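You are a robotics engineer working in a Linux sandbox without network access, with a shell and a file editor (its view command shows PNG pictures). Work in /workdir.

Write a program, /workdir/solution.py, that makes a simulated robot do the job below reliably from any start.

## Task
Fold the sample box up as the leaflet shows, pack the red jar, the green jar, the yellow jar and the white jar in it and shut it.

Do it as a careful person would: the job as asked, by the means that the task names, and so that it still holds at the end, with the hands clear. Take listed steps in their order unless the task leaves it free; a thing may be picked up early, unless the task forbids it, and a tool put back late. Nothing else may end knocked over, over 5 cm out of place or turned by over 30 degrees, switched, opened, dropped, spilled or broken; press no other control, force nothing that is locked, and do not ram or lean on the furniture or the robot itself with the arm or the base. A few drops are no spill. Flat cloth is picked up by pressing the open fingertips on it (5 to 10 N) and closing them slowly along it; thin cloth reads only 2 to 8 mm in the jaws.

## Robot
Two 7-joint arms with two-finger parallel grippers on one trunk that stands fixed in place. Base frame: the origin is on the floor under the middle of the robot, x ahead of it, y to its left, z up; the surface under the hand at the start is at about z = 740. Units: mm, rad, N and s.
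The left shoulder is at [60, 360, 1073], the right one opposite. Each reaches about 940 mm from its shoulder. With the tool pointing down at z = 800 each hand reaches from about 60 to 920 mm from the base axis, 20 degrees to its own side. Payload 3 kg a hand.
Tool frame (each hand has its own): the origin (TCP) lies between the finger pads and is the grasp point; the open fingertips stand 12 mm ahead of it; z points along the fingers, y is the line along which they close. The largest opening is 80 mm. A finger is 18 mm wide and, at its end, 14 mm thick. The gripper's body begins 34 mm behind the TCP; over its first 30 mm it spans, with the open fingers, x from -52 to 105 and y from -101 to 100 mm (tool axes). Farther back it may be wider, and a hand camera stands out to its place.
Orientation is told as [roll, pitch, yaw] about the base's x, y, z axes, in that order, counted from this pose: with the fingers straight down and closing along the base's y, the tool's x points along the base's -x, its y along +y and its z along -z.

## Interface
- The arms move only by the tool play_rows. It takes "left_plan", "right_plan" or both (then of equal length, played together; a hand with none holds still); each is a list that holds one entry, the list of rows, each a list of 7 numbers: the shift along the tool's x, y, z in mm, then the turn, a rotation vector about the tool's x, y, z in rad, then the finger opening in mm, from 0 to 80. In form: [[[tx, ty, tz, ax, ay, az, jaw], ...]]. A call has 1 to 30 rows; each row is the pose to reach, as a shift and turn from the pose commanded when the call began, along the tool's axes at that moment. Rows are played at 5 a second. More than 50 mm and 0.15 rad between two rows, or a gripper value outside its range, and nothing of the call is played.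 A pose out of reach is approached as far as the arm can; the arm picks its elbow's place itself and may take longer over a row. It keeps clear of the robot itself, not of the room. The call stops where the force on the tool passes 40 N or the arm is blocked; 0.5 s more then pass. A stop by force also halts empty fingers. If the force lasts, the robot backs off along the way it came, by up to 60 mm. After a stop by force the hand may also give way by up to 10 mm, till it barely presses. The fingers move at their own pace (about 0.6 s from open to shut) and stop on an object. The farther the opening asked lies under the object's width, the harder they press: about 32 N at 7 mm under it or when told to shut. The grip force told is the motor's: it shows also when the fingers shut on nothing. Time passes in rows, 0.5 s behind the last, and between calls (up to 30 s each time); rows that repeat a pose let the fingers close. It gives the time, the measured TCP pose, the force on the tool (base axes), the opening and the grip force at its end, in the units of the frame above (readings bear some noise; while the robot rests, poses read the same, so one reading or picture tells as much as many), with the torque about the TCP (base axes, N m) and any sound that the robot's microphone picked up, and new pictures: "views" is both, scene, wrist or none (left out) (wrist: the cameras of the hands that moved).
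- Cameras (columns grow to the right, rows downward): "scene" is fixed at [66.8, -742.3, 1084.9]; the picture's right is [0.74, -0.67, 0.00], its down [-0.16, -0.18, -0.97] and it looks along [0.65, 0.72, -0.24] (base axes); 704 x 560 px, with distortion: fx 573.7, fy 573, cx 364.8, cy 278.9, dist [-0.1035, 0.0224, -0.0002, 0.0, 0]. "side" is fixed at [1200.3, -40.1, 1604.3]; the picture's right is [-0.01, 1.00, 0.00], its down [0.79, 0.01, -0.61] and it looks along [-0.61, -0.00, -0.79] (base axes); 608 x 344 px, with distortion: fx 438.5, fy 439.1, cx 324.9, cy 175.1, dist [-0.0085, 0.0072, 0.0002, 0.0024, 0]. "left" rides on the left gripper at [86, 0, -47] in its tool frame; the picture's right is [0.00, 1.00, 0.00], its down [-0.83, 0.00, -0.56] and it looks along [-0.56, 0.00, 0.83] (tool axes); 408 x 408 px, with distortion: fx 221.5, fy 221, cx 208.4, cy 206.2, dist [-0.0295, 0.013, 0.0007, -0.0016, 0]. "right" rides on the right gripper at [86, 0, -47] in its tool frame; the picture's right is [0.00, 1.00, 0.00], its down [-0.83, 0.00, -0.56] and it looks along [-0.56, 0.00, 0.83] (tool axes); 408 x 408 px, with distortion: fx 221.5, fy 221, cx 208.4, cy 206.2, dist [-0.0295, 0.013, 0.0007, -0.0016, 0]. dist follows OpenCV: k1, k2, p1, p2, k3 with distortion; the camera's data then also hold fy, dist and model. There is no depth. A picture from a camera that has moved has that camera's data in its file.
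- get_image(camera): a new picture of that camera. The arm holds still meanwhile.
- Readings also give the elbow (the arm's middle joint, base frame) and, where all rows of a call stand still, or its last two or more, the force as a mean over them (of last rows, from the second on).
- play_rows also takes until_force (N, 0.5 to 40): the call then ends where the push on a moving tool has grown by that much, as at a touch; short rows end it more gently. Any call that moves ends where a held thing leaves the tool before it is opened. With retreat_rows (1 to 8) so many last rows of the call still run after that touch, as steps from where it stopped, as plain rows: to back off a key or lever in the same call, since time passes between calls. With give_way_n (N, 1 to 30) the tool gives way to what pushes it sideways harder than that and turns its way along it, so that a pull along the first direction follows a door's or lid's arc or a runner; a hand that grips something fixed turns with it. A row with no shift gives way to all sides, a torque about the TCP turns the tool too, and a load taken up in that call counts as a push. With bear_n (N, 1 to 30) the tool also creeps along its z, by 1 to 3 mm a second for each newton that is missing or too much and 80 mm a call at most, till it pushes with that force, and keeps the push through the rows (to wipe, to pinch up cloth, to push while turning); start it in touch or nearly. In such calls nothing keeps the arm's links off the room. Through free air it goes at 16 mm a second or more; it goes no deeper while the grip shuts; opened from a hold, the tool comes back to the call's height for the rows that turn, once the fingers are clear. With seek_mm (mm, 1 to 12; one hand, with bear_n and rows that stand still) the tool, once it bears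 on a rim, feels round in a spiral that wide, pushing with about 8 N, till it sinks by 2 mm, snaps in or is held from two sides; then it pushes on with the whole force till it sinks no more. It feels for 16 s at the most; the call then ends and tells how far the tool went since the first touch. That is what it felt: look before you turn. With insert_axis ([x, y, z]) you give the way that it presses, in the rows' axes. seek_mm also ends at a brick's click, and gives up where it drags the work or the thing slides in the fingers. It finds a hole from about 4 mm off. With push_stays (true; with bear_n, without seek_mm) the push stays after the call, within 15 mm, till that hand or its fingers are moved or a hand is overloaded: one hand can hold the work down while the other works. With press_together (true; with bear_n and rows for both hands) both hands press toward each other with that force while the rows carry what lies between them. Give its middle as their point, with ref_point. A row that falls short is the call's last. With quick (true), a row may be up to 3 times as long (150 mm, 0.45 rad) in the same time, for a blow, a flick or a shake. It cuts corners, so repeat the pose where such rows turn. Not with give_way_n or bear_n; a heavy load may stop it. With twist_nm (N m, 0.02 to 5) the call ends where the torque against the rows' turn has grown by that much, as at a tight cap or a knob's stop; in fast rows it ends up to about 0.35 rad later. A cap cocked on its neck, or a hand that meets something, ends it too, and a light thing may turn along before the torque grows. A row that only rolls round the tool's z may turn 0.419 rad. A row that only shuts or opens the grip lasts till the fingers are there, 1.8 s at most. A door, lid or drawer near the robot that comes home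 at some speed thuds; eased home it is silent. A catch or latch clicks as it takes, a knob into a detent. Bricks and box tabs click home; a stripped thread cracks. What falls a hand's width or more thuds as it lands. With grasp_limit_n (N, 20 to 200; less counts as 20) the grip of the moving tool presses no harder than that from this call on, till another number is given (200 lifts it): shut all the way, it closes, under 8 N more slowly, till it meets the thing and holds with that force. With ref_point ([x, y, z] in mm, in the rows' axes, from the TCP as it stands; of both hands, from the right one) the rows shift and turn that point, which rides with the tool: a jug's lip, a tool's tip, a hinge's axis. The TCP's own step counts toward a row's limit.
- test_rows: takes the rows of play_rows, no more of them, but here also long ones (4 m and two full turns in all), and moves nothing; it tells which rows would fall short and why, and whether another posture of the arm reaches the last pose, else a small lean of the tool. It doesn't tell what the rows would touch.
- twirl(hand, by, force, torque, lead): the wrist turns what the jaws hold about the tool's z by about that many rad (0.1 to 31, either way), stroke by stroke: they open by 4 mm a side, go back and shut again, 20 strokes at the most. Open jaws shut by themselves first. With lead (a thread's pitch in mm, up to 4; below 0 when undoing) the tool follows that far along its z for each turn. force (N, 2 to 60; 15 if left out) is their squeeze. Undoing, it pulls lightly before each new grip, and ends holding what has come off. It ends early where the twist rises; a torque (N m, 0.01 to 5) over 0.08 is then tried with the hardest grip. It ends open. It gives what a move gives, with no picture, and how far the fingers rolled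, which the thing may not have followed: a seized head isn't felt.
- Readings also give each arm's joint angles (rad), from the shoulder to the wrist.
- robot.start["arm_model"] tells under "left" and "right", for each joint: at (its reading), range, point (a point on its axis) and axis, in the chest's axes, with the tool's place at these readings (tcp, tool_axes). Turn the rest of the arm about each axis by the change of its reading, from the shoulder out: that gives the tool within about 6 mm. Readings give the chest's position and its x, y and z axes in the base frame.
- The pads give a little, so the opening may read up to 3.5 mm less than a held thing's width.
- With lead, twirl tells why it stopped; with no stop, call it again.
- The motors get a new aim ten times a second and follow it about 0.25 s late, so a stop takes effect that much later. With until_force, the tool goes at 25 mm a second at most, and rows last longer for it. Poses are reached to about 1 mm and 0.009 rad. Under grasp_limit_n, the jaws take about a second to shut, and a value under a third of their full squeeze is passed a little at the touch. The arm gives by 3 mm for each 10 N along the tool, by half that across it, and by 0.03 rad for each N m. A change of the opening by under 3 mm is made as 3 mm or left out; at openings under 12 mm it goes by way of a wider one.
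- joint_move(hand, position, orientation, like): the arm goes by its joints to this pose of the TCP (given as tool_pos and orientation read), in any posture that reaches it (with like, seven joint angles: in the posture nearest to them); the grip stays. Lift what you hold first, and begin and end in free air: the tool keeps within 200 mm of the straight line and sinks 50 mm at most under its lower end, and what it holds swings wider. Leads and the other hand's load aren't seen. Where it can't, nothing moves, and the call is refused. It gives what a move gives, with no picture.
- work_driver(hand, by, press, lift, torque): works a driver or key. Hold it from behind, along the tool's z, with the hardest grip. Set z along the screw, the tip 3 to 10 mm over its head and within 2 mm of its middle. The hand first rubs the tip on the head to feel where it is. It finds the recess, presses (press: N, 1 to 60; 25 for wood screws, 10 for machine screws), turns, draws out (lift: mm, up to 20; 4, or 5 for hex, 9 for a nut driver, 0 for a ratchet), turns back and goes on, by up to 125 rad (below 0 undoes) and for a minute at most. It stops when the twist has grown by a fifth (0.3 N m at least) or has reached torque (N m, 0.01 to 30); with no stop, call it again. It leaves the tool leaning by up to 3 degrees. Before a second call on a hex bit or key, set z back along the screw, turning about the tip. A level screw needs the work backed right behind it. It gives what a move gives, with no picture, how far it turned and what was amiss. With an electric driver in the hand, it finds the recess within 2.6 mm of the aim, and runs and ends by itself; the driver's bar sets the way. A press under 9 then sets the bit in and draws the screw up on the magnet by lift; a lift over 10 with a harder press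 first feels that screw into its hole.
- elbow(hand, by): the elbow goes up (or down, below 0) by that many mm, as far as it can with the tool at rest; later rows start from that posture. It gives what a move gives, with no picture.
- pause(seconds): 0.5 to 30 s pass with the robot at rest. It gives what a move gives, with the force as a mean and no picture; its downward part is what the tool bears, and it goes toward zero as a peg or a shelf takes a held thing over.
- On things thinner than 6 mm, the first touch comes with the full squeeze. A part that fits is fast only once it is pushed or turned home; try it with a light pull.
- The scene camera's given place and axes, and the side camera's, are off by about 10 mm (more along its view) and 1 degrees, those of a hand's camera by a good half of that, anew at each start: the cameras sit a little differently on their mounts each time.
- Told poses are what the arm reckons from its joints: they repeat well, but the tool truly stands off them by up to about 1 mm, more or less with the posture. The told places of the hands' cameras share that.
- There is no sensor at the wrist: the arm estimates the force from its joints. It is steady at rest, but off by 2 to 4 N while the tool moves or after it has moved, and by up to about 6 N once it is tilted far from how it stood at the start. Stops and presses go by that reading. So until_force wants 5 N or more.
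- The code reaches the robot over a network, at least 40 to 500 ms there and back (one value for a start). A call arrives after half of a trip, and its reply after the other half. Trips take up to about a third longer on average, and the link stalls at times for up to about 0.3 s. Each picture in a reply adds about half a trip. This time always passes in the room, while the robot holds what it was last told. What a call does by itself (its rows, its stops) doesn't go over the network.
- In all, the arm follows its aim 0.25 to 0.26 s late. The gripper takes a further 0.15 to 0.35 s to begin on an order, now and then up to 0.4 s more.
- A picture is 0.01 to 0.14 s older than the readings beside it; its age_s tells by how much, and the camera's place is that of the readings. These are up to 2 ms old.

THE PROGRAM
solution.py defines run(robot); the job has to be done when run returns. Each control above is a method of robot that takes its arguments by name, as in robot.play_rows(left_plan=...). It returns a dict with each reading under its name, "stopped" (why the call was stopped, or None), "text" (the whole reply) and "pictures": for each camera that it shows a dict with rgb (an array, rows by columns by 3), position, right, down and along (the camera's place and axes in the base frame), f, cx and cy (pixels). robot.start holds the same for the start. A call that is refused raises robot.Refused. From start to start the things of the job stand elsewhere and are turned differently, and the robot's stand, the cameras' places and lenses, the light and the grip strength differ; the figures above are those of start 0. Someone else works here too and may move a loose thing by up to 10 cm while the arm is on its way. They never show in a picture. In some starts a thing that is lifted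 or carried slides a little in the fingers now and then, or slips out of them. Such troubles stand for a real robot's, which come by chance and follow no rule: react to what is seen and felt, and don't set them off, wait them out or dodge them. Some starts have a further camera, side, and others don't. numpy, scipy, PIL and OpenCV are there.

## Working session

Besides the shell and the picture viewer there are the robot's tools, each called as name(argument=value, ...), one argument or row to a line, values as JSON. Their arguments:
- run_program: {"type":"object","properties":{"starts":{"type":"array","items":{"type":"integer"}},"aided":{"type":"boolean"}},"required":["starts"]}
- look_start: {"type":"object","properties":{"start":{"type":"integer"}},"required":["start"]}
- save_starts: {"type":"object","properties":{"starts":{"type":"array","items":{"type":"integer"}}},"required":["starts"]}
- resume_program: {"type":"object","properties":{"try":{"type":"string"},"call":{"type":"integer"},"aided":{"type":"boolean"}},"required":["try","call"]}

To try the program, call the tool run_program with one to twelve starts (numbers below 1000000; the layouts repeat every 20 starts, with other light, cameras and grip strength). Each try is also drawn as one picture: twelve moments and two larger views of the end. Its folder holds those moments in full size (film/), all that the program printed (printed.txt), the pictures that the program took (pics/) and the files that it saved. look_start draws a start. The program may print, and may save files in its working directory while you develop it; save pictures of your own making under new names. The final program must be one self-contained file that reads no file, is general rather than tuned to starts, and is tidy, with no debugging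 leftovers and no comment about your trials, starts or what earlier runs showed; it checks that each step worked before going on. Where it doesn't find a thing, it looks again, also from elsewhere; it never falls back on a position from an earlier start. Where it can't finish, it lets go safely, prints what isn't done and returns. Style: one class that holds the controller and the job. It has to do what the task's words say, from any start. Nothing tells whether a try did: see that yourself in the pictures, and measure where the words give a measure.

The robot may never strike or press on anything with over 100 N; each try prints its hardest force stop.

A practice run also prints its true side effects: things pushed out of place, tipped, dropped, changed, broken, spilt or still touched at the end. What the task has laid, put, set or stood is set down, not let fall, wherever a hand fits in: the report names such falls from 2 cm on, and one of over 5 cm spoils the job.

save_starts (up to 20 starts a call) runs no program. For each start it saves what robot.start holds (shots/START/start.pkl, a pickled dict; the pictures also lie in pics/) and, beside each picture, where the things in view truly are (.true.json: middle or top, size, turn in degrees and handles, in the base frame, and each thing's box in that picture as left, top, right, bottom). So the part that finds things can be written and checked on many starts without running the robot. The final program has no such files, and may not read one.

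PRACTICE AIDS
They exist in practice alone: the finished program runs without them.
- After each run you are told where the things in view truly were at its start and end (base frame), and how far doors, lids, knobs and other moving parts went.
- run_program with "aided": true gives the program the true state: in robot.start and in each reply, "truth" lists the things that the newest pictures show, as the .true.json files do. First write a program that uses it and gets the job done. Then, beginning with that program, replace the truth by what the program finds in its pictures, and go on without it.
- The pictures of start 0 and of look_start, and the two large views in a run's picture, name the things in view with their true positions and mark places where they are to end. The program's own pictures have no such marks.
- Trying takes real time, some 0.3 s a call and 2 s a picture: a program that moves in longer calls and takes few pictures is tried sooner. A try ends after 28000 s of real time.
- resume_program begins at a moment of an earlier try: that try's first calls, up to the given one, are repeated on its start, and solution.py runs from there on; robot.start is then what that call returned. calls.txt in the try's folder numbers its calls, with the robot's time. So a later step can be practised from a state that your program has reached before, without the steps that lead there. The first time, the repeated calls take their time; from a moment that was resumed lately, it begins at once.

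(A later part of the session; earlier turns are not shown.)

```bash
cd /workdir && cat src/d_job.py
```

```text
    # ------------------------------------------------------------------ placing the box

    def rolled(self):
        return self.angles['front'] > 75 and self.angles['inner'] > 65

    def loose_jars(self):
        return {name: place for name, place in self.jars.items() if not self.is_packed(name)}

    def work_place(self, needs):
        """The box's pose in which both arms reach it, and how much farther out it may stand.

        Each need is (how far the work reaches out beyond the box's middle, from Y, to Y).
        """
        edge, depth = self.free_table()
        x = handy = max(520, edge + 115)
        far_out, leftward, reach, ahead = (0, -85, 730, 140) if self.rolled() else (125, 150, 720, 260)
        for _ in range(2):
            lowest = SHOULDER['left'][1] - leftward - np.sqrt(max(reach ** 2 - (x + far_out - SHOULDER['left'][0]) ** 2, 0))
            highest = min([-50] + [jar[1] - ahead for jar in self.loose_jars().values() if abs(jar[0] - x) < 230])
            y = max(min(self.pose[1], highest - 5), lowest + 5)
            ys = y - self.cells[0, :, 1]
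            limit = min(depth[(ys > a) & (ys < b)].min() - out for out, a, b in (*needs, (152, -215, 215), (142, 215, 320)))
            x = max(min(handy, limit - 6), edge + 80)
        return vec(x, y, 180), np.clip(limit - x, 6, 20)

    def make_room(self, *needs):
        """Slides the box to its place of work, with nothing in the hands' way."""
        for _ in range(6):
            target, leeway = self.work_place(needs)
            self.clear_way(target)
            off = self.pose - target
            if -np.clip(target[0] - 500, 8, 20) < off[0] < leeway and abs(off[1]) < 9 and abs(off[2]) < 3.5:
                return
            self.slide(target)
        raise RuntimeError('the box does not slide into place')

    def in_the_way(self, place, target):
        """Whether a jar at this place would meet the box on its way to the target, or the hands at work there."""
        point = vec(*place, TABLE)
        x, y, _ = np.abs(self.to_box(point, target) - 60 * Y)
        if x < 182 and y < (185 if self.rolled() else 308):
            return True
        for f in np.linspace(0.1, 1, 10):
            x, y, _ = self.to_box(point, self.pose + f * (target - self.pose))
            reaches = [(90, -80)] if self.rolled() else [(138, -133), (83, -191)]
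            if any(np.hypot(max(abs(x) - half, 0), max(end - y, 0)) < JAR_RADIUS + 3 and y < 340 for half, end in reaches):
                return True
        return False

    def clear_way(self, target):
        """Sets the jars that are in the way aside."""
        names = [name for name, place in self.loose_jars().items() if self.in_the_way(place, target)]
        for name in names:
            spot = next((spot for spot in self.free_spots(self.jars[name])
                         if self.gap(spot, name) > 85 and not self.in_the_way(spot - (0, 45), target)), None)
            if spot is None:
                raise RuntimeError(f'there is no room to set the {name} jar aside')
            self.set_down(spot, self.pick_up(name), lift=45)
        if names:
            self.look()

    def slide(self, target):
        """Presses on both ends of the box and draws it over the table."""
        points = {'left': vec(0, -73, WALL) if self.rolled() else vec(0, -165, CARD), 'right': vec(0, 160, CARD)}
        tools = {'left': self.within_reach('left', points['left'], lean(0, -8) @ FRONT), 'right': lean(0, 4) @ BACK}

        def ways(poses, up):
            return {hand: [self.at(points[hand] + Z * up, tools[hand], self.foot(tools[hand]), 0, pose) for pose in poses]
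                    for hand in HANDS}

        def between_hands():
            left, right = (self.measured(hand)[0] for hand in HANDS)
            return vec(*(left + right)[:2] / 2, np.degrees(np.arctan2(*(left - right)[1::-1])))
        self.move(ways([self.pose], 60))
        self.check_unmoved(*HANDS)
        self.move(ways([self.pose], 3), step=12)
        self.move(ways([self.pose], 0), step=0.6, rest=1)
        self.move(ways([self.pose], 0), rest=4, bear_n=8)
        way = target - self.pose
        way += np.clip(way * 0.3, (-5, -2, -1), (2, 2, 1))      # the arms and the pads give a little
        before = between_hands()
        with contextlib.suppress(RuntimeError):                 # if the fingertips judder, see how far the box came
            self.move(ways([self.pose + f * way for f in np.linspace(0.2, 1, 5)], 0), step=6, rest=1, bear_n=8)
        self.pose = self.pose + between_hands() - before
        self.look()

    # ------------------------------------------------------------------ folding one panel

    def find_edge(self, hand, edge, outward, tool):
        """Feels for a flat panel's free edge with the side of the closed fingertips; gives where it is."""
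        foot = self.foot(tool, toward=-outward)
        sunk = (tool @ (foot - self.foot(tool)))[2]
        outside = edge + 8 * outward + sunk * Z
        self.settle(hand, self.at(outside + 20 * Z, tool, foot, 0))
        self.settle(hand, self.at(outside + 2.5 * Z, tool, foot), step=6)
        clearance = 1.0 if tool[2, 2] < -0.99 else 1.5      # a leaning fingertip sags toward the table
        if self.go(hand, self.at(outside + clearance * Z, tool, foot), step=0.35, until_force=5):
            self.go(hand, self.shifted(hand, 0.7 * Z, jaw=0))
        if not self.touch(hand, self.shifted(hand, -16 * outward)):
            raise RuntimeError("a panel's edge was not felt")
        return self.aimed(hand, foot)

    def lift_edge(self, hand, edge, outward, length, tool, top, press, creep=0.06, dwell=3):
        """Presses against a flat panel's edge and lifts it by friction, so that it stays a little off the table.

        Gives where on the box the edge was felt.
        """
        foot = self.foot(tool, toward=-outward)
        found = self.find_edge(hand, edge, outward, tool)
        felt = found - self.give() @ turn(Z, self.pose[2])
        crease = found - length * outward
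        self.go(hand, self.at(found - press * outward, tool, foot), step=2)
        self.go(hand, [self.at(crease + (length - press - creep * a) * swing(outward, a)[0], tool, foot)
                       for a in np.arange(2, top + 0.1, 3)], step=8, rest=5 * dwell)
        self.go(hand, self.shifted(hand, 22 * outward + 4 * Z), step=8)
        self.follow_holder()
        return felt

    def bend(self, hand, name, place, length, tool, goal, radius, dwell=7):
        """Bends a panel that stands off the table over to `goal` degrees and lets it spring back."""
        outward, start = PANELS[name][2], self.angles[name]
        foot, crease = self.foot(tool, toward=-outward), vec(*place, CARD / 2)
        self.farther[name] += 5 * (start > 48)      # it has been bent before and has sprung back too far
        goal += self.farther[name]
        floor = 2 + (tool @ (foot - self.foot(tool)))[2]
        drop = max(crease[2] + length * np.sin(np.radians(min(start, 16))) - floor, 1)

        def point(a):
            along, normal = swing(outward, a)
            if a >= 90:
                return crease + radius * along + 1.5 * normal
            return (crease + (length - np.interp(a, (40, 80), (2.5, 0))) * along + np.interp(a, (40, 80), (0, 1.5)) * normal
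                    - Z * np.interp(a, (16, 30, 90), (drop, max(drop, 12), length - radius)))
        outside = point(start) + 11 * outward
        outside[2] = floor if start < 24 else outside[2] - 2
        self.go(hand, self.at(outside * (1, 1, 0) + 75 * Z, tool, foot, 0))
        self.go(hand, self.at(outside + 20 * Z, tool, foot))
        self.go(hand, self.at(outside, tool, foot), step=8)
        if start < 24 and self.touch(hand, self.at(outside - 15 * outward, tool, foot)):
            crease += outward * ((self.aimed(hand, foot) - crease) @ outward - length * np.cos(np.radians(15)))
        first = 15 if start < 24 else start - 3
        self.go(hand, [self.at(point(a), tool, foot) for a in np.linspace(first, goal, int((goal - first) / 6) + 2)], step=10)
        self.wait(dwell)
        self.go(hand, [self.at(point(a), tool, foot) for a in np.linspace(goal, 0.45 * goal, 6)], step=14)
        self.go(hand, self.shifted(hand, 6 * outward + 45 * Z))
        self.angles[name] = max(start, 0.63 * (goal - 12))

    def crease(self, hand, name, place, length, tool, goal, radius, dwell=7, lifting_tool=None):
        """Lifts a panel off the table if it still lies flat, and bends it over."""
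        outward = PANELS[name][2]
        if self.angles[name] < 10:
            edge, lifting_tool = vec(*place, 0) + length * outward, tool if lifting_tool is None else lifting_tool
            self.go(hand, self.at(edge + 10 * outward + 85 * Z, lifting_tool, jaw=0))
            self.lift_edge(hand, edge, outward, length, lifting_tool, top=40, press=4.3)
            self.angles[name] = 17
        self.bend(hand, name, place, length, tool, goal, radius, dwell)

    # ------------------------------------------------------------------ the leaflet's steps

    def hold_end(self, hand, y=167):
        self.hold(hand, (0, END[hand] * y, CARD), at_own_end(hand, 18), 80)

    def start_side(self, side, sign, hand):
        self.make_room(*[(245, 0, 130)] * (sign < 0))
        self.hold_end(OTHER[hand], 64)
        self.go(hand, self.at((sign * 150, END[hand] * 110, 100), at_own_end(hand, 12), jaw=0))
        self.crease(hand, side + ' side', (sign * 86.5, END[hand] * 55), 53.5, at_own_end(hand, 12), 62, 43, dwell=4)

    def stand_side(self, side, sign, hand):
        self.make_room(*[(245, -45, 60)] * (sign < 0))
        self.hold_end(OTHER[hand])
        self.bend(hand, side + ' side', (sign * 86.5, END[hand] * 10), 53.5, at_own_end(hand, 8), 138, 43)

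    def fold_ear(self, name, sx, hand):
        """Sweeps an ear of a standing side inward, while the other hand holds the box's other end."""
        sy = END[hand]
        fingers = np.array([(9 * a, 14 * b, 0) for a in (-1, 1) for b in (-1, 1)])

        def pose(a, up=0):
            along, normal = (turn(Z, sx * sy * a) @ way for way in (sy * Y, sx * X))
            tool = lean(sx * np.interp(a, (45, 100), (17, 0)), sy * np.interp(a, (-10, 40), (8, 16))) @ NEAR
            corners = fingers @ tool.T
            height = np.interp(a, (30, 60, 100), (5, 9, 18)) + up - corners[:, 2].min()
            return self.at(vec(sx * 88, sy * 73.2, height) + 38 * along + (1.5 - (corners @ normal).min()) * normal, tool, jaw=0)
        self.make_room(*[(172, -215, 215)] * (sx < 0))
        self.hold_end(OTHER[hand])
        self.go(hand, pose(-18, 75))
        self.go(hand, pose(-18), step=15)
        self.go(hand, [pose(a) for a in np.linspace(-5, 150, 20)], step=12)
        self.wait(6)
        self.go(hand, [pose(a) for a in np.linspace(150, 72, 7)], step=14)
        self.go(hand, pose(72, 70))
        self.angles[name] = 87

    def look_at_ear(self, name, hand):
        self.look(['near side'], ['far side'], [name])
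        if self.angles[name] > 25:
            self.read_ear(name, self.views[HANDS.index(hand)])

    def pinch_near_side(self):
        """Takes the near side between the right hand's fingers and holds it upright."""
        def pose(a, back=0, jaw=None):
            tilt = lean(90 - a, 0)
            tool = tilt @ at_own_end('right', 30)
            return self.at(vec(86.5, 40, 1.5) + 30.5 * tilt[:, 2] - back * tool[:, 2], tool, jaw=jaw)
        start = min(self.angles['near side'], 89)
        self.go('right', pose(start, 70, 36))
        self.check_unmoved('right')
        self.go('right', pose(start), step=15)
        if not 1 < self.grip('right', 0) < 7:
            raise RuntimeError('the near side is not between the fingers')
        self.go('right', [pose(a) for a in np.linspace(start, 89, 5)], rest=2)
        self.angles['near side'] = 89
        self.holder, self.held_at, self.push = 'right', self.measured('right')[0], 0

    def front_edge(self):
        """The way from the front wall's crease to the tips of the tabs."""
        front, inner = self.angles['front'], self.angles['inner']
        return 53.5 * swing(-Y, front)[0] + 60.5 * swing(-Y, front + 2 * inner)[0]

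    def lift_front(self):
        """Lifts the front wall off the table and looks how high its edge stays."""
        felt = self.lift_edge('left', vec(48, -191, 0), -Y, 113, NEAR, top=53, press=2, creep=0.1, dwell=2)
        pose = vec(*self.to_base(Y * np.clip(felt[1] + 189.5, -2.5, 2.5))[:2], self.pose[2])
        self.go('left', self.at((48, -170, 130), NEAR, jaw=80), rest=1)
        views = self.photos(['left'])
        self.angles['inner'] = 2.5
        self.read_creases(views, ['front'], {'front': 8})
        self.fit(views, ['front'])
        self.pose = pose
        if self.front_edge()[2] < 11:
            raise RuntimeError('the front wall has stayed on the table')

    def raise_front(self):
        """Pushes the front wall up against the ears and the inner wall on over them, with the back of one finger.

        The card clings to the finger, which therefore keeps its distance from the crease, or the wall would buckle.
        """
        def slant(y, z):
            """The finger leans back to get under the wall, but never so far that the hand could meet a jar."""
            return min(0.45 * z, np.interp(y, (-100, -45), (28, 0)))

        def pose(y, z, back=0, up=0):
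            x, jaw = np.interp(y, (-110, -40), (48, 0)), np.interp(y, (-160, -110), (0, 64))
            return self.at((x, y - back, z + up), lean(0, -slant(y, z)) @ NEAR, vec(0, -jaw / 2 - 14, 12), jaw)
        edge, way = self.front_edge(), []
        first = min(np.degrees(np.arctan2(edge[2], -edge[1])), 80)
        for a in np.arange(first, 91, 4):
            point = vec(0, -76.5, CARD / 2) + (np.linalg.norm(edge) - 1.5 + 0.03 * (a - first)) * swing(-Y, a)[0]
            _, y, z = point - 11 * swing(-Y, max(90 - slant(point[1], point[2] - 10), a))[0]
            way.append((y, max(z, 3.5)))
        way += [(-62, 98), (-50, 93), (-40, 86), (-30, 76), (-24, 68), (-20, 61)]
        self.go('left', [pose(*way[0], 20, up) for up in (70, 20)])
        self.go('left', pose(*way[0], 16), step=8)
        self.go('left', [pose(*point) for point in way], step=6)

    def astride(self, outside, inside, height):
        """The left hand over the front wall, with the inner faces of its fingers at these two Y."""
        return self.at((0, (inside + outside) / 2, height), NEAR, jaw=inside - outside)

    def close_wall(self, first=8):
        """One finger presses the inner wall down while the other comes up behind the front wall; then both push it home."""
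        for a in range(first, 65, 8):
            along, normal = swing(Y, -a)
            _, inside, z = vec(0, -74, WALL) + np.interp(a, (8, 56), (38, 46)) * along - 2 * normal
            self.go('left', self.astride(-79.5 - np.interp(a, (16, 32), (18, 0)) * (first == 8), inside, z), step=3, rest=2)
< truncated lines 267-399 >
..."
        tool, place = self.grip_for(name), vec(*self.jars[name], TABLE + GRASP)
        self.go('left', [(vec(*place[:2], self.aim['left'][0][2]), tool, 60), (place + 26 * Z, tool, 60)], step=25)
        if self.touch('left', (place, tool, 60), force=8) or not 25 < self.grip('left', 0) < 42:
            raise RuntimeError(f'the {name} jar is not between the fingers')
        self.carried = name
        return tool

    def pick_up(self, name):
        """Takes a jar with the left hand, standing it up first if it has fallen over; gives the hand's orientation."""
        doubted = np.zeros(2)
        for _ in range(8):
            self.come_over(name)
            place = self.jars[name]
            if self.axis[name][2] < 1:
                self.stand_up(name)
            elif np.linalg.norm(place - doubted) < 4:
                return self.grasp(name)
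            else:
                match, seen = self.find_jar(name, self.hover(name, 58))
                if match > 0.35 and np.linalg.norm(seen - place) < 5:
                    return self.grasp(name)
                doubted = place
        raise RuntimeError(f'the {name} jar does not stand where it was seen')

    def set_down(self, place, tool, floor=0, lift=0):
        """Carries the held jar to a place, lowers it till it stands, and lets go."""
        spot = vec(*place, TABLE + GRASP + floor)
        position, orientation = self.aim['left']
        height = max(position[2], TABLE + GRASP + lift)
        self.go('left', [(vec(*position[:2], height), orientation, 0), (vec(*place, height), tool, 0)], step=25)
        stands = self.touch('left', (spot - 3 * Z, tool, 0), force=7)
        if stands and self.aim['left'][0][2] > spot[2] + 16:
            self.go('left', (vec(*place, height), tool, 0), step=15)
            raise RuntimeError(f'something is under the {self.carried} jar')
        self.jars[self.carried], self.carried = vec(*place), None
        self.go('left', self.shifted('left', 0.7 * Z))
        self.grip('left', 47)
        self.go('left', self.shifted('left', 90 * Z), step=25)

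    def stand_up(self, name):
        """Rolls a fallen jar a quarter turn over its rim; if the hand has no room to lean there, carries it elsewhere first."""
        place, axis = self.jars[name], self.axis[name]
        box = np.vstack([points[0, 0, :, :2] for points in self.shape(self.pose, self.angles).values()])
        _, depth = self.free_table()

        def room(spot):
            reach = 240 - abs(np.linalg.norm(spot - SHOULDER['left']) - 495)
            beyond = depth[np.abs(self.cells[0, :, 1] - spot[1]) < 110].min() - spot[0] - 70
            return min(self.gap(spot, name), np.linalg.norm(box - spot, axis=1).min(), reach, beyond, 130)
        spot = max(self.free_spots(place), key=room, default=place)
        if room(place) < room(spot) - 10:
            self.set_down(spot, self.grasp(name), lift=72)
            return
        way = X[:2] if axis[2] else axis[:2]
        sign = 1 if way @ turn(Z, 150)[:2, 0] > 0 else -1
        level = turn(Z, np.degrees(np.arctan2(*sign * way[::-1]))) @ NEAR
        first, last = (24, -46) if sign > 0 else (46, -24)      # the camera keeps the hand from leaning far to its side

        def pose(slant, height, jaw=None):
            tool = lean(*slant * way) @ level
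            return vec(*place, TABLE + height) - 3 * tool[:, 2], tool, jaw
        self.go('left', [pose(0, 130, 60), pose(first, 110), pose(first, 50)], step=30)
        if self.touch('left', pose(first, JAR_RADIUS), force=8) or not 34 < self.grip('left', 0) < 42:
            raise RuntimeError(f'the fallen {name} jar is not between the fingers')
        self.go('left', [pose(first, 30), pose(last, 30)], step=10)
        self.touch('left', pose(last, JAR_RADIUS), force=7)
        self.grip('left', 47)
        self.wait(1)
        self.go('left', pose(last, 110), step=20)

    def all_packed(self, names):
        return all(map(self.is_packed, names))

    def pack(self):
        """Sets the first jar that is not yet packed into a free place in the box."""
        name = next(itertools.filterfalse(self.is_packed, JARS))
        others = [self.to_box(vec(*self.jars[other], TABLE))[:2] for other in JARS if other != name and self.is_packed(other)]

        def room(slot):
            fingers = [slot + (s * 30, 0) for s in (-1, 1)]
            return min([min(np.linalg.norm(slot - other) - 44, *(np.linalg.norm(f - other) - 28 for f in fingers)) for other in others] + [0])
        slots = [vec(x, y) for y in (26, -22) for x in (-32, 32)] + [vec(x, y) for y in range(-34, 39, 6) for x in range(-40, 41, 5)]
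        slot = max(slots, key=room)
        self.go('right', self.at((0, 315, 140), BACK))      # out of the left forearm's way
        tool = self.pick_up(name)
        if tool[2, 2] > -0.997:         # held aslant, far out: bring it nearer and take it anew
            spot = max(self.free_spots(self.jars[name]), key=lambda s: min(self.gap(s, name), 80, self.to_box(vec(*s, TABLE))[1] / -2,
                                                                            780 - np.linalg.norm(s - SHOULDER['left'])))
            self.set_down(spot, tool, lift=45)
            self.pick_up(name)
        self.set_down(self.to_base(vec(*slot, 0))[:2], turn(Z, self.pose[2]) @ FRONT, floor=CARD, lift=72)

    def check_packed(self):
        """Looks into the box from above and keeps as packed only the jars that are seen standing there."""
        self.look()
        self.go('left', self.at((0, 10, 190), FRONT, jaw=80), rest=1)
        view, = self.photos(['left'])
        for name in filter(self.is_packed, JARS):
            self.sight(name, view)

    # ------------------------------------------------------------------ shutting the lid

    def crease_back_wall(self):
        """Lifts the lid by its flap till the back wall has taken a set and stays off the table."""
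        flap = self.angles['flap']

        def pose(a, bow=0, back=0, jaw=None):
            tool = turn(X, a + bow + flap - 90) @ NEAR
            point = vec(0, 76.5, 1.5) + sum(length * swing(Y, b)[0] for length, b in ((53, a), (143, a + bow), (22, a + bow + flap)))
            return self.at(point - back * tool[:, 2], tool, jaw=jaw)
        self.go('right', pose(0, back=90, jaw=40))
        self.go('right', pose(0), step=20)
        if not 1 < self.grip('right', 0) < 7:
            raise RuntimeError('the flap is not between the fingers')
        self.go('right', [pose(a, min(11, 0.4 * a)) for a in range(4, 65, 4)], step=20)
        self.wait(5)
        if self.reading['right_gripper_width'] < 1:
            raise RuntimeError('the flap slipped from the fingers')
        self.go('right', [pose(56, 11), pose(48, 11), pose(50), pose(42), pose(34)], step=20)
        self.grip('right', 50)
        self.go('right', pose(34, back=50))
        self.go('right', self.shifted('right', 80 * Y, jaw=0))

    def behind_lid(self, back, lid, distance, slant, jaw):
        """The right hand's leading fingertip on the lid's outer face, at these angles and so far from the lid's crease."""
        along, normal = swing(Y, back + lid)
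        tool = lean(0, slant) @ NEAR
        point = vec(0, 76.5, 1.5) + 53 * swing(Y, back)[0] + distance * along
        return self.at(point + normal * (1.5 + 7 * abs(tool[:, 1] @ normal)), tool, vec(0, jaw / 2 + 7, 12), jaw)

    def cupping(self, gap, back=90):
        """The wide open right hand: one finger behind the back wall, the other on the lid, open by `gap` degrees."""
        a, recline = np.radians(gap), turn(X, back - 90)
        slant = gap + np.degrees(np.arcsin((1.5 - 1.8 * np.sin(a) + 10.5 * np.cos(a)) / 80))
        return self.at(vec(0, 76.5, 1.5) + recline @ vec(0, 1.8, 42.5), recline @ lean(0, slant) @ NEAR, vec(0, -40, 12), 80)

    def raise_lid(self):
        """Pushes the lid up from behind till the back wall stands, then on over the box."""
        first = min(self.angles['back'], 70) - 5
        self.go('right', [self.behind_lid(a, 0, distance, 48, 0) for a, distance in ((first + 8, 197), (first, 162), (first, 127))])
        self.go('right', [self.behind_lid(a, 0, np.interp(a, (40, 90), (127, 119)), np.interp(a, (50, 90), (48, 55)), np.interp(a, (50, 90), (0, 80)))
                          for a in np.linspace(first + 4, 90, 13)], step=15)
        self.go('right', [self.behind_lid(90, a, np.interp(a, (0, 35), (119, 86)), np.interp(a, (0, 35), (55, 61)), 80)
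                          for a in range(0, 31, 6)], step=15)
        self.go('right', [self.cupping(gap) for gap in (55, 50, 45, 40, 36, 32)], step=5)

    def return_lid(self):
        """Brings a lid that has been creased and has sprung open over the box again."""
        start = vec(self.angles['back'], self.angles['lid'])
        back = min(start[0] + (130 - start.sum()) / 1.75, 90)       # both creases give under one finger
        end, start = vec(back, 130 - back), start - 8
        self.go('right', [self.behind_lid(*start, distance, 50, 80) for distance in (170, 100)], step=25)
        self.go('right', [self.behind_lid(*start + f * (end - start), 100 - 12 * f, 50, 80) for f in np.linspace(0, 1, 10)], step=10)
        self.go('right', [self.cupping(90 - end[1] + f * (end[1] - 58), back + f * (90 - back)) for f in np.linspace(0, 1, 6)], step=5)

    def tuck_flap(self, tool):
        """Bends the flap in with the left hand and lowers it behind the front wall; tells whether the lid then came down."""
        def pushing(gap, droop):
            along, normal = swing(Y, 180 + droop)
            edge = vec(0, 76.5, 54.5) + 143 * swing(Y, 180 - gap)[0]
            return self.at(edge + 26 * along + (1.5 + 9 * abs(tool[:, 0] @ normal)) * normal, tool, jaw=70)
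        self.go('right', [self.cupping(gap) for gap in (28, 24)], step=5)
        position, orientation, _ = pushing(24, 36)
        self.go('left', [(position - 25 * turn(Z, self.pose[2])[:, 1], orientation, None), pushing(24, 36)], step=10)
        self.go('left', [pushing(24, droop) for droop in (42, 48, 54, 60, 66, 72, 78, 82, 86)], step=5)
        gaps = (22, 20, 18, 16.5, 15.5)
        self.move({'left': [pushing(gap, np.interp(gap, (15.5, 24), (88, 86))) for gap in gaps],
                   'right': [self.cupping(gap) for gap in gaps]}, step=3)
        self.go('left', [self.shifted('left', (0, -12, 2)), self.shifted('left', (0, -60, 30))], step=6)
        return not self.go('right', [self.cupping(gap) for gap in (12, 8, 5, 3)], step=2, until_force=22)

    def shut(self):
        flat = self.angles['back'] < 15
        if flat and self.angles['lid'] > 30:
            raise RuntimeError('the back wall has not come up with the lid')
        if flat:
            self.make_room()
        tool = lean(0, -70) @ BACK      # nearly level, so that the lid can come down over the hand
        self.rise(270)
        self.take_posture('left', self.at((0, -150, 270), tool), wrist=(1.6, 1.1, 0.7))
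        self.hold('left', (0, -70, WALL), tool, 70, 13)
        if flat:
            self.angles['back'] = 27
            self.crease_back_wall()
        else:
            self.go('right', self.at((0, 330, 230), lean(0, 30) @ NEAR, jaw=0))
        if self.angles['lid'] < 15:
            self.raise_lid()
        else:
            self.return_lid()
        self.angles.update(back=90, lid=90, flap=88)
        self.aim['left'] = self.measured('left')
        self.settle('left', [self.shifted('left', (0, -5, 12)), self.shifted('left', (0, -45, 20))], step=10)
        if not any(self.tuck_flap(tool) for _ in range(3)):
            raise RuntimeError('the lid catches on something')
        self.go('right', [self.cupping(gap) for gap in (1.5, 0.3)], step=2, until_force=20)
        self.wait(5)
        self.go('right', [self.shifted('right', (0, 3, 3)), self.shifted('right', (0, 10, 60))], step=4)

    def is_shut(self):
        return self.angles['back'] > 78 and self.angles['back'] + self.angles['lid'] > 172.5

    # ------------------------------------------------------------------ the job

    def steps(self):
        """Each step: what it is for, what does it, what measures the outcome, and whether it is done."""
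        def measuring(*groups, **options):
            return partial(self.look, *groups, **options)

        def above(angle, crease):
            return lambda: self.angles[crease] > angle
        yield 'find the blank', self.survey, lambda: None, lambda: bool(self.views)
        sides = (('near', 1, 'left'), ('far', -1, 'right'))      # with the hand whose arm keeps clear of the other there
        for side, sign, hand in sides:
            yield (f'lift the {side} side', partial(self.start_side, side, sign, hand),
                   measuring([side + ' side']), above(23, side + ' side'))
        for side, sign, hand in reversed(sides):
            yield (f'stand the {side} side up', partial(self.stand_side, side, sign, hand),
                   measuring([side + ' side']), above(70, side + ' side'))
        for (side, sign, _), (end, hand) in itertools.product(sides, (('back', 'right'), ('front', 'left'))):
            ear = f'{side} {end} ear'
            yield f'fold the {ear} in', partial(self.fold_ear, ear, sign, hand), partial(self.look_at_ear, ear, hand), above(70, ear)
        yield 'roll the front wall over the ears', self.roll_front, self.look_at_wall, self.rolled
        yield 'lock the tabs', self.lock_tabs, self.look_at_wall, lambda: self.clicks >= 2
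        for side, sign in (('far', -1), ('near', 1)):
            yield f'fold the {side} wing', partial(self.fold_wing, side, sign), measuring([side + ' wing']), above(87, side + ' wing')
        yield 'fold the flap', self.fold_flap, measuring(['flap']), above(60, 'flap')
        for count, name in enumerate(JARS, 1):
            yield f'pack the {name} jar', self.pack, self.check_packed, partial(self.all_packed, JARS[:count])
        yield 'shut the lid', self.shut, measuring(['back', 'lid'], height=250), self.is_shut

    def succeeds(self, what, action):
        try:
            action()
        except (RuntimeError, self.robot.Refused) as trouble:
            print(f'{what}: {trouble}')
            self.let_go()
            return False
        return True

    def achieve(self, what, act, measure, done):
        """Works at one step till its outcome is seen; gives up after five tries or if nothing can be seen."""
        for _ in range(5):
            if done():
                return True
            self.succeeds(what, act)
            if not (self.succeeds(what, measure) or self.succeeds(what, measure)):
                return False
        return done()

    def run(self):
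        steps = list(self.steps())
        for number, step in enumerate(steps):
            if not self.achieve(*step):
                print('Not done:', '; '.join(what for what, *_ in steps[number:]))
                return
        print('The box is folded, packed and shut.')


def run(robot):
    BoxPacker(robot).run()
```

```bash
cd /workdir && sed -n 255,405p src/d_job.py
```

```text
        self.go('left', [pose(*point) for point in way], step=6)

    def astride(self, outside, inside, height):
        """The left hand over the front wall, with the inner faces of its fingers at these two Y."""
        return self.at((0, (inside + outside) / 2, height), NEAR, jaw=inside - outside)

    def close_wall(self, first=8):
        """One finger presses the inner wall down while the other comes up behind the front wall; then both push it home."""
        for a in range(first, 65, 8):
            along, normal = swing(Y, -a)
            _, inside, z = vec(0, -74, WALL) + np.interp(a, (8, 56), (38, 46)) * along - 2 * normal
            self.go('left', self.astride(-79.5 - np.interp(a, (16, 32), (18, 0)) * (first == 8), inside, z), step=3, rest=2)
        self.seat_tabs()

    def seat_tabs(self):
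        """Pinches the two walls together, then lets a lighter pinch slip down them till the tabs click into their slots."""
        for light in (8, 6, 7):
            for jaw in (23, 19, 15, 11):
                self.go('left', self.astride(-79.5, jaw - 79.5, 18 - 0.08 * jaw), step=3, rest=3)
            for _ in range(4):              # the tabs may catch on the floor; each new pinch lets them ride on
                self.go('left', self.at((0, -74.3, 18), NEAR, jaw=0), rest=4)
                width = self.reading['left_gripper_width']
                if width < 4:
                    raise RuntimeError('the rolled wall is not between the fingers')
                if width < 11:
                    break
                self.grip('left', width + 3)
            self.go('left', self.at((0, -74, 13), NEAR), step=0.7)
            self.grip('left', light)
            self.go('left', self.at((0, -74, 1), NEAR), step=0.6, rest=5)
            if self.clicks >= 2:
                self.grip('left', 20)
                self.go('left', self.at((0, -74, -2), NEAR), step=0.6, rest=10)     # the palm levels the wall's top
                return
            self.grip('left', 16)

    def roll_front(self):
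        """Rolls the front wall over the ears, while the right hand holds the box by its near side."""
        self.make_room()
        self.go('left', self.at((48, -215, 110), NEAR, jaw=0))
        self.pinch_near_side()
        if self.front_edge()[2] < 13:
            self.lift_front()
        if self.angles['inner'] < 35:
            self.raise_front()
            self.close_wall()
        else:                       # it was rolled before and has sprung open
            self.go('left', [self.astride(-132, -52, 110), self.astride(-132, -52, 90)])
            self.go('left', [self.astride(-132, -52, 70), self.astride(-132, -52, 36)], step=12)
            self.go('left', [self.astride(-100, -20, 38), self.astride(-79.5, 0, 42), self.astride(-79.5, 0, 50),
                             self.astride(-79.5, -36, 50)], step=4, rest=5)
            self.close_wall(first=24)
        self.grip('left', 40)
        self.go('left', self.shifted('left', 90 * Z))
        self.grip('right', 36)
        position, orientation = self.aim['right']
        self.go('right', (position - 90 * orientation[:, 2], orientation, None))
        self.angles.update({'front': 90, 'inner': 90, 'near side': 89, 'far side': 89, 'near front ear': 90, 'far front ear': 90})

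    def look_at_wall(self):
        if self.clicks >= 2:
            self.angles.update({'front': 90, 'inner': 90, 'near side': 89, 'far side': 89})
            self.look()
        else:
            self.look(['front', 'inner'], ['near side'], ['far side'])

    def lock_tabs(self):
        """Takes the rolled wall between the fingers once more to seat its tabs."""
        self.go('left', self.astride(-94, -24, 90))
        self.check_unmoved('left')
        self.go('left', self.astride(-94, -24, 20), step=8)
        self.go('left', [self.astride(-79.5, -40, 20), self.astride(-79.5, -52, 16)], step=2)
        self.seat_tabs()
        self.grip('left', 40)
        self.go('left', self.shifted('left', 90 * Z))

    def hold_lid(self):
        self.hold('left', (0, 152, CARD), lean(0, -18) @ FRONT, 50)

    def fold_wing(self, side, sign):
        self.make_room(*[(236, 205, 305)] * (sign < 0))
        self.hold_lid()
        self.crease('right', side + ' wing', (sign * 82, 243), 45.5, lean(0, 20) @ BACK, 158, 32)

    def fold_flap(self):
        self.make_room()
        self.hold_lid()
        self.go('right', self.at((0, 335, 120), lean(0, 10) @ BACK, jaw=0))
        self.crease('right', 'flap', (0, 272.5), 44.5, lean(0, 20) @ BACK, 122, 33, lifting_tool=NEAR)

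    # ------------------------------------------------------------------ the jars

    def is_packed(self, name):
        """Whether a jar stands in the box, clear of where the wings and the flap come down."""
        if name not in self.jars or not self.rolled() or self.axis[name][2] < 1:
            return False
        x, y, _ = self.to_box(vec(*self.jars[name], TABLE))
        return abs(x) < 57 and -42 < y < 56

    def gap(self, place, name):
        """How far a place is from the middle of the nearest other jar."""
        return min([np.linalg.norm(place - other) for key, other in self.jars.items() if key != name] + [np.inf])

    def free_spots(self, near):
        """Spots on the table, on the left hand's side, in order of their distance from a place."""
        edge, _ = self.free_table()
        table = cv2.blur((self.bare | self.covered).astype(np.float32), (21, 21)) > 0.9
        x, y = self.cells[..., 0], self.cells[..., 1]
        spots = self.cells[table & (x > max(edge + 70, 400)) & (x < 700) & (y > 0) & (x % 12 == 0) & (y % 12 == 0)]
        return sorted(spots, key=lambda spot: np.linalg.norm(spot - near))

    def grip_for(self, name):
        """The left hand's orientation (base frame) in which its fingers keep clearest of the other jars and the box."""
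        place, axis = self.jars[name], self.axis[name]
        yaws = range(-30, 151, 10) if axis[2] else (np.degrees(np.arctan2(axis[1], axis[0])) + vec(30, 120)) % 180 - 30

        def room(yaw):
            gaps = [48]
            for finger in (place + s * 35 * turn(Z, yaw)[:2, 0] for s in (-1, 1)):
                x, y, _ = np.abs(self.to_box(vec(*finger, TABLE)))
                gaps += [self.gap(finger, name), abs(max(x - 85, y - 74)) - 5 + JAR_RADIUS]
            return min(gaps) - 0.02 * abs(yaw - 10)
        tool = turn(Z, max(yaws, key=room) + 180 - self.pose[2]) @ FRONT
        return turn(Z, self.pose[2]) @ self.within_reach('left', self.to_box(vec(*place, TABLE)), tool)

    def hover(self, name, height):
        """Brings the open left hand over a jar and takes a picture."""
        tool = self.grip_for(name)
        self.go('left', [(vec(*self.jars[name], TABLE + z), tool, 60) for z in (max(height, 100), height)], step=30, rest=1)
        return self.photos(['left'])[0]

    def come_over(self, name):
        """Follows a jar, wherever it has got to, till the left hand is right over it."""
        for _ in range(5):
            self.rise(120)
            places = ((540, 230), self.pose[:2] + (0, 90), (640, 300), (440, 400), (620, 80))
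            if name not in self.jars and not any(self.sight(name, *self.look_down({'left': place}, 330)) for place in places):
                break
            expected = self.jars[name]
            if self.sight(name, self.hover(name, 135)) and np.linalg.norm(self.jars[name] - expected) < 15:
                return
        raise RuntimeError(f'the {name} jar is not to be seen')

    def grasp(self, name):
        """Takes the jar under the left hand; gives the orientation that it is held in."""
        tool, place = self.grip_for(name), vec(*self.jars[name], TABLE + GRASP)
        self.go('left', [(vec(*place[:2], self.aim['left'][0][2]), tool, 60), (place + 26 * Z, tool, 60)], step=25)
        if self.touch('left', (place, tool, 60), force=8) or not 25 < self.grip('left', 0) < 42:
            raise RuntimeError(f'the {name} jar is not between the fingers')
        self.carried = name
        return tool
```

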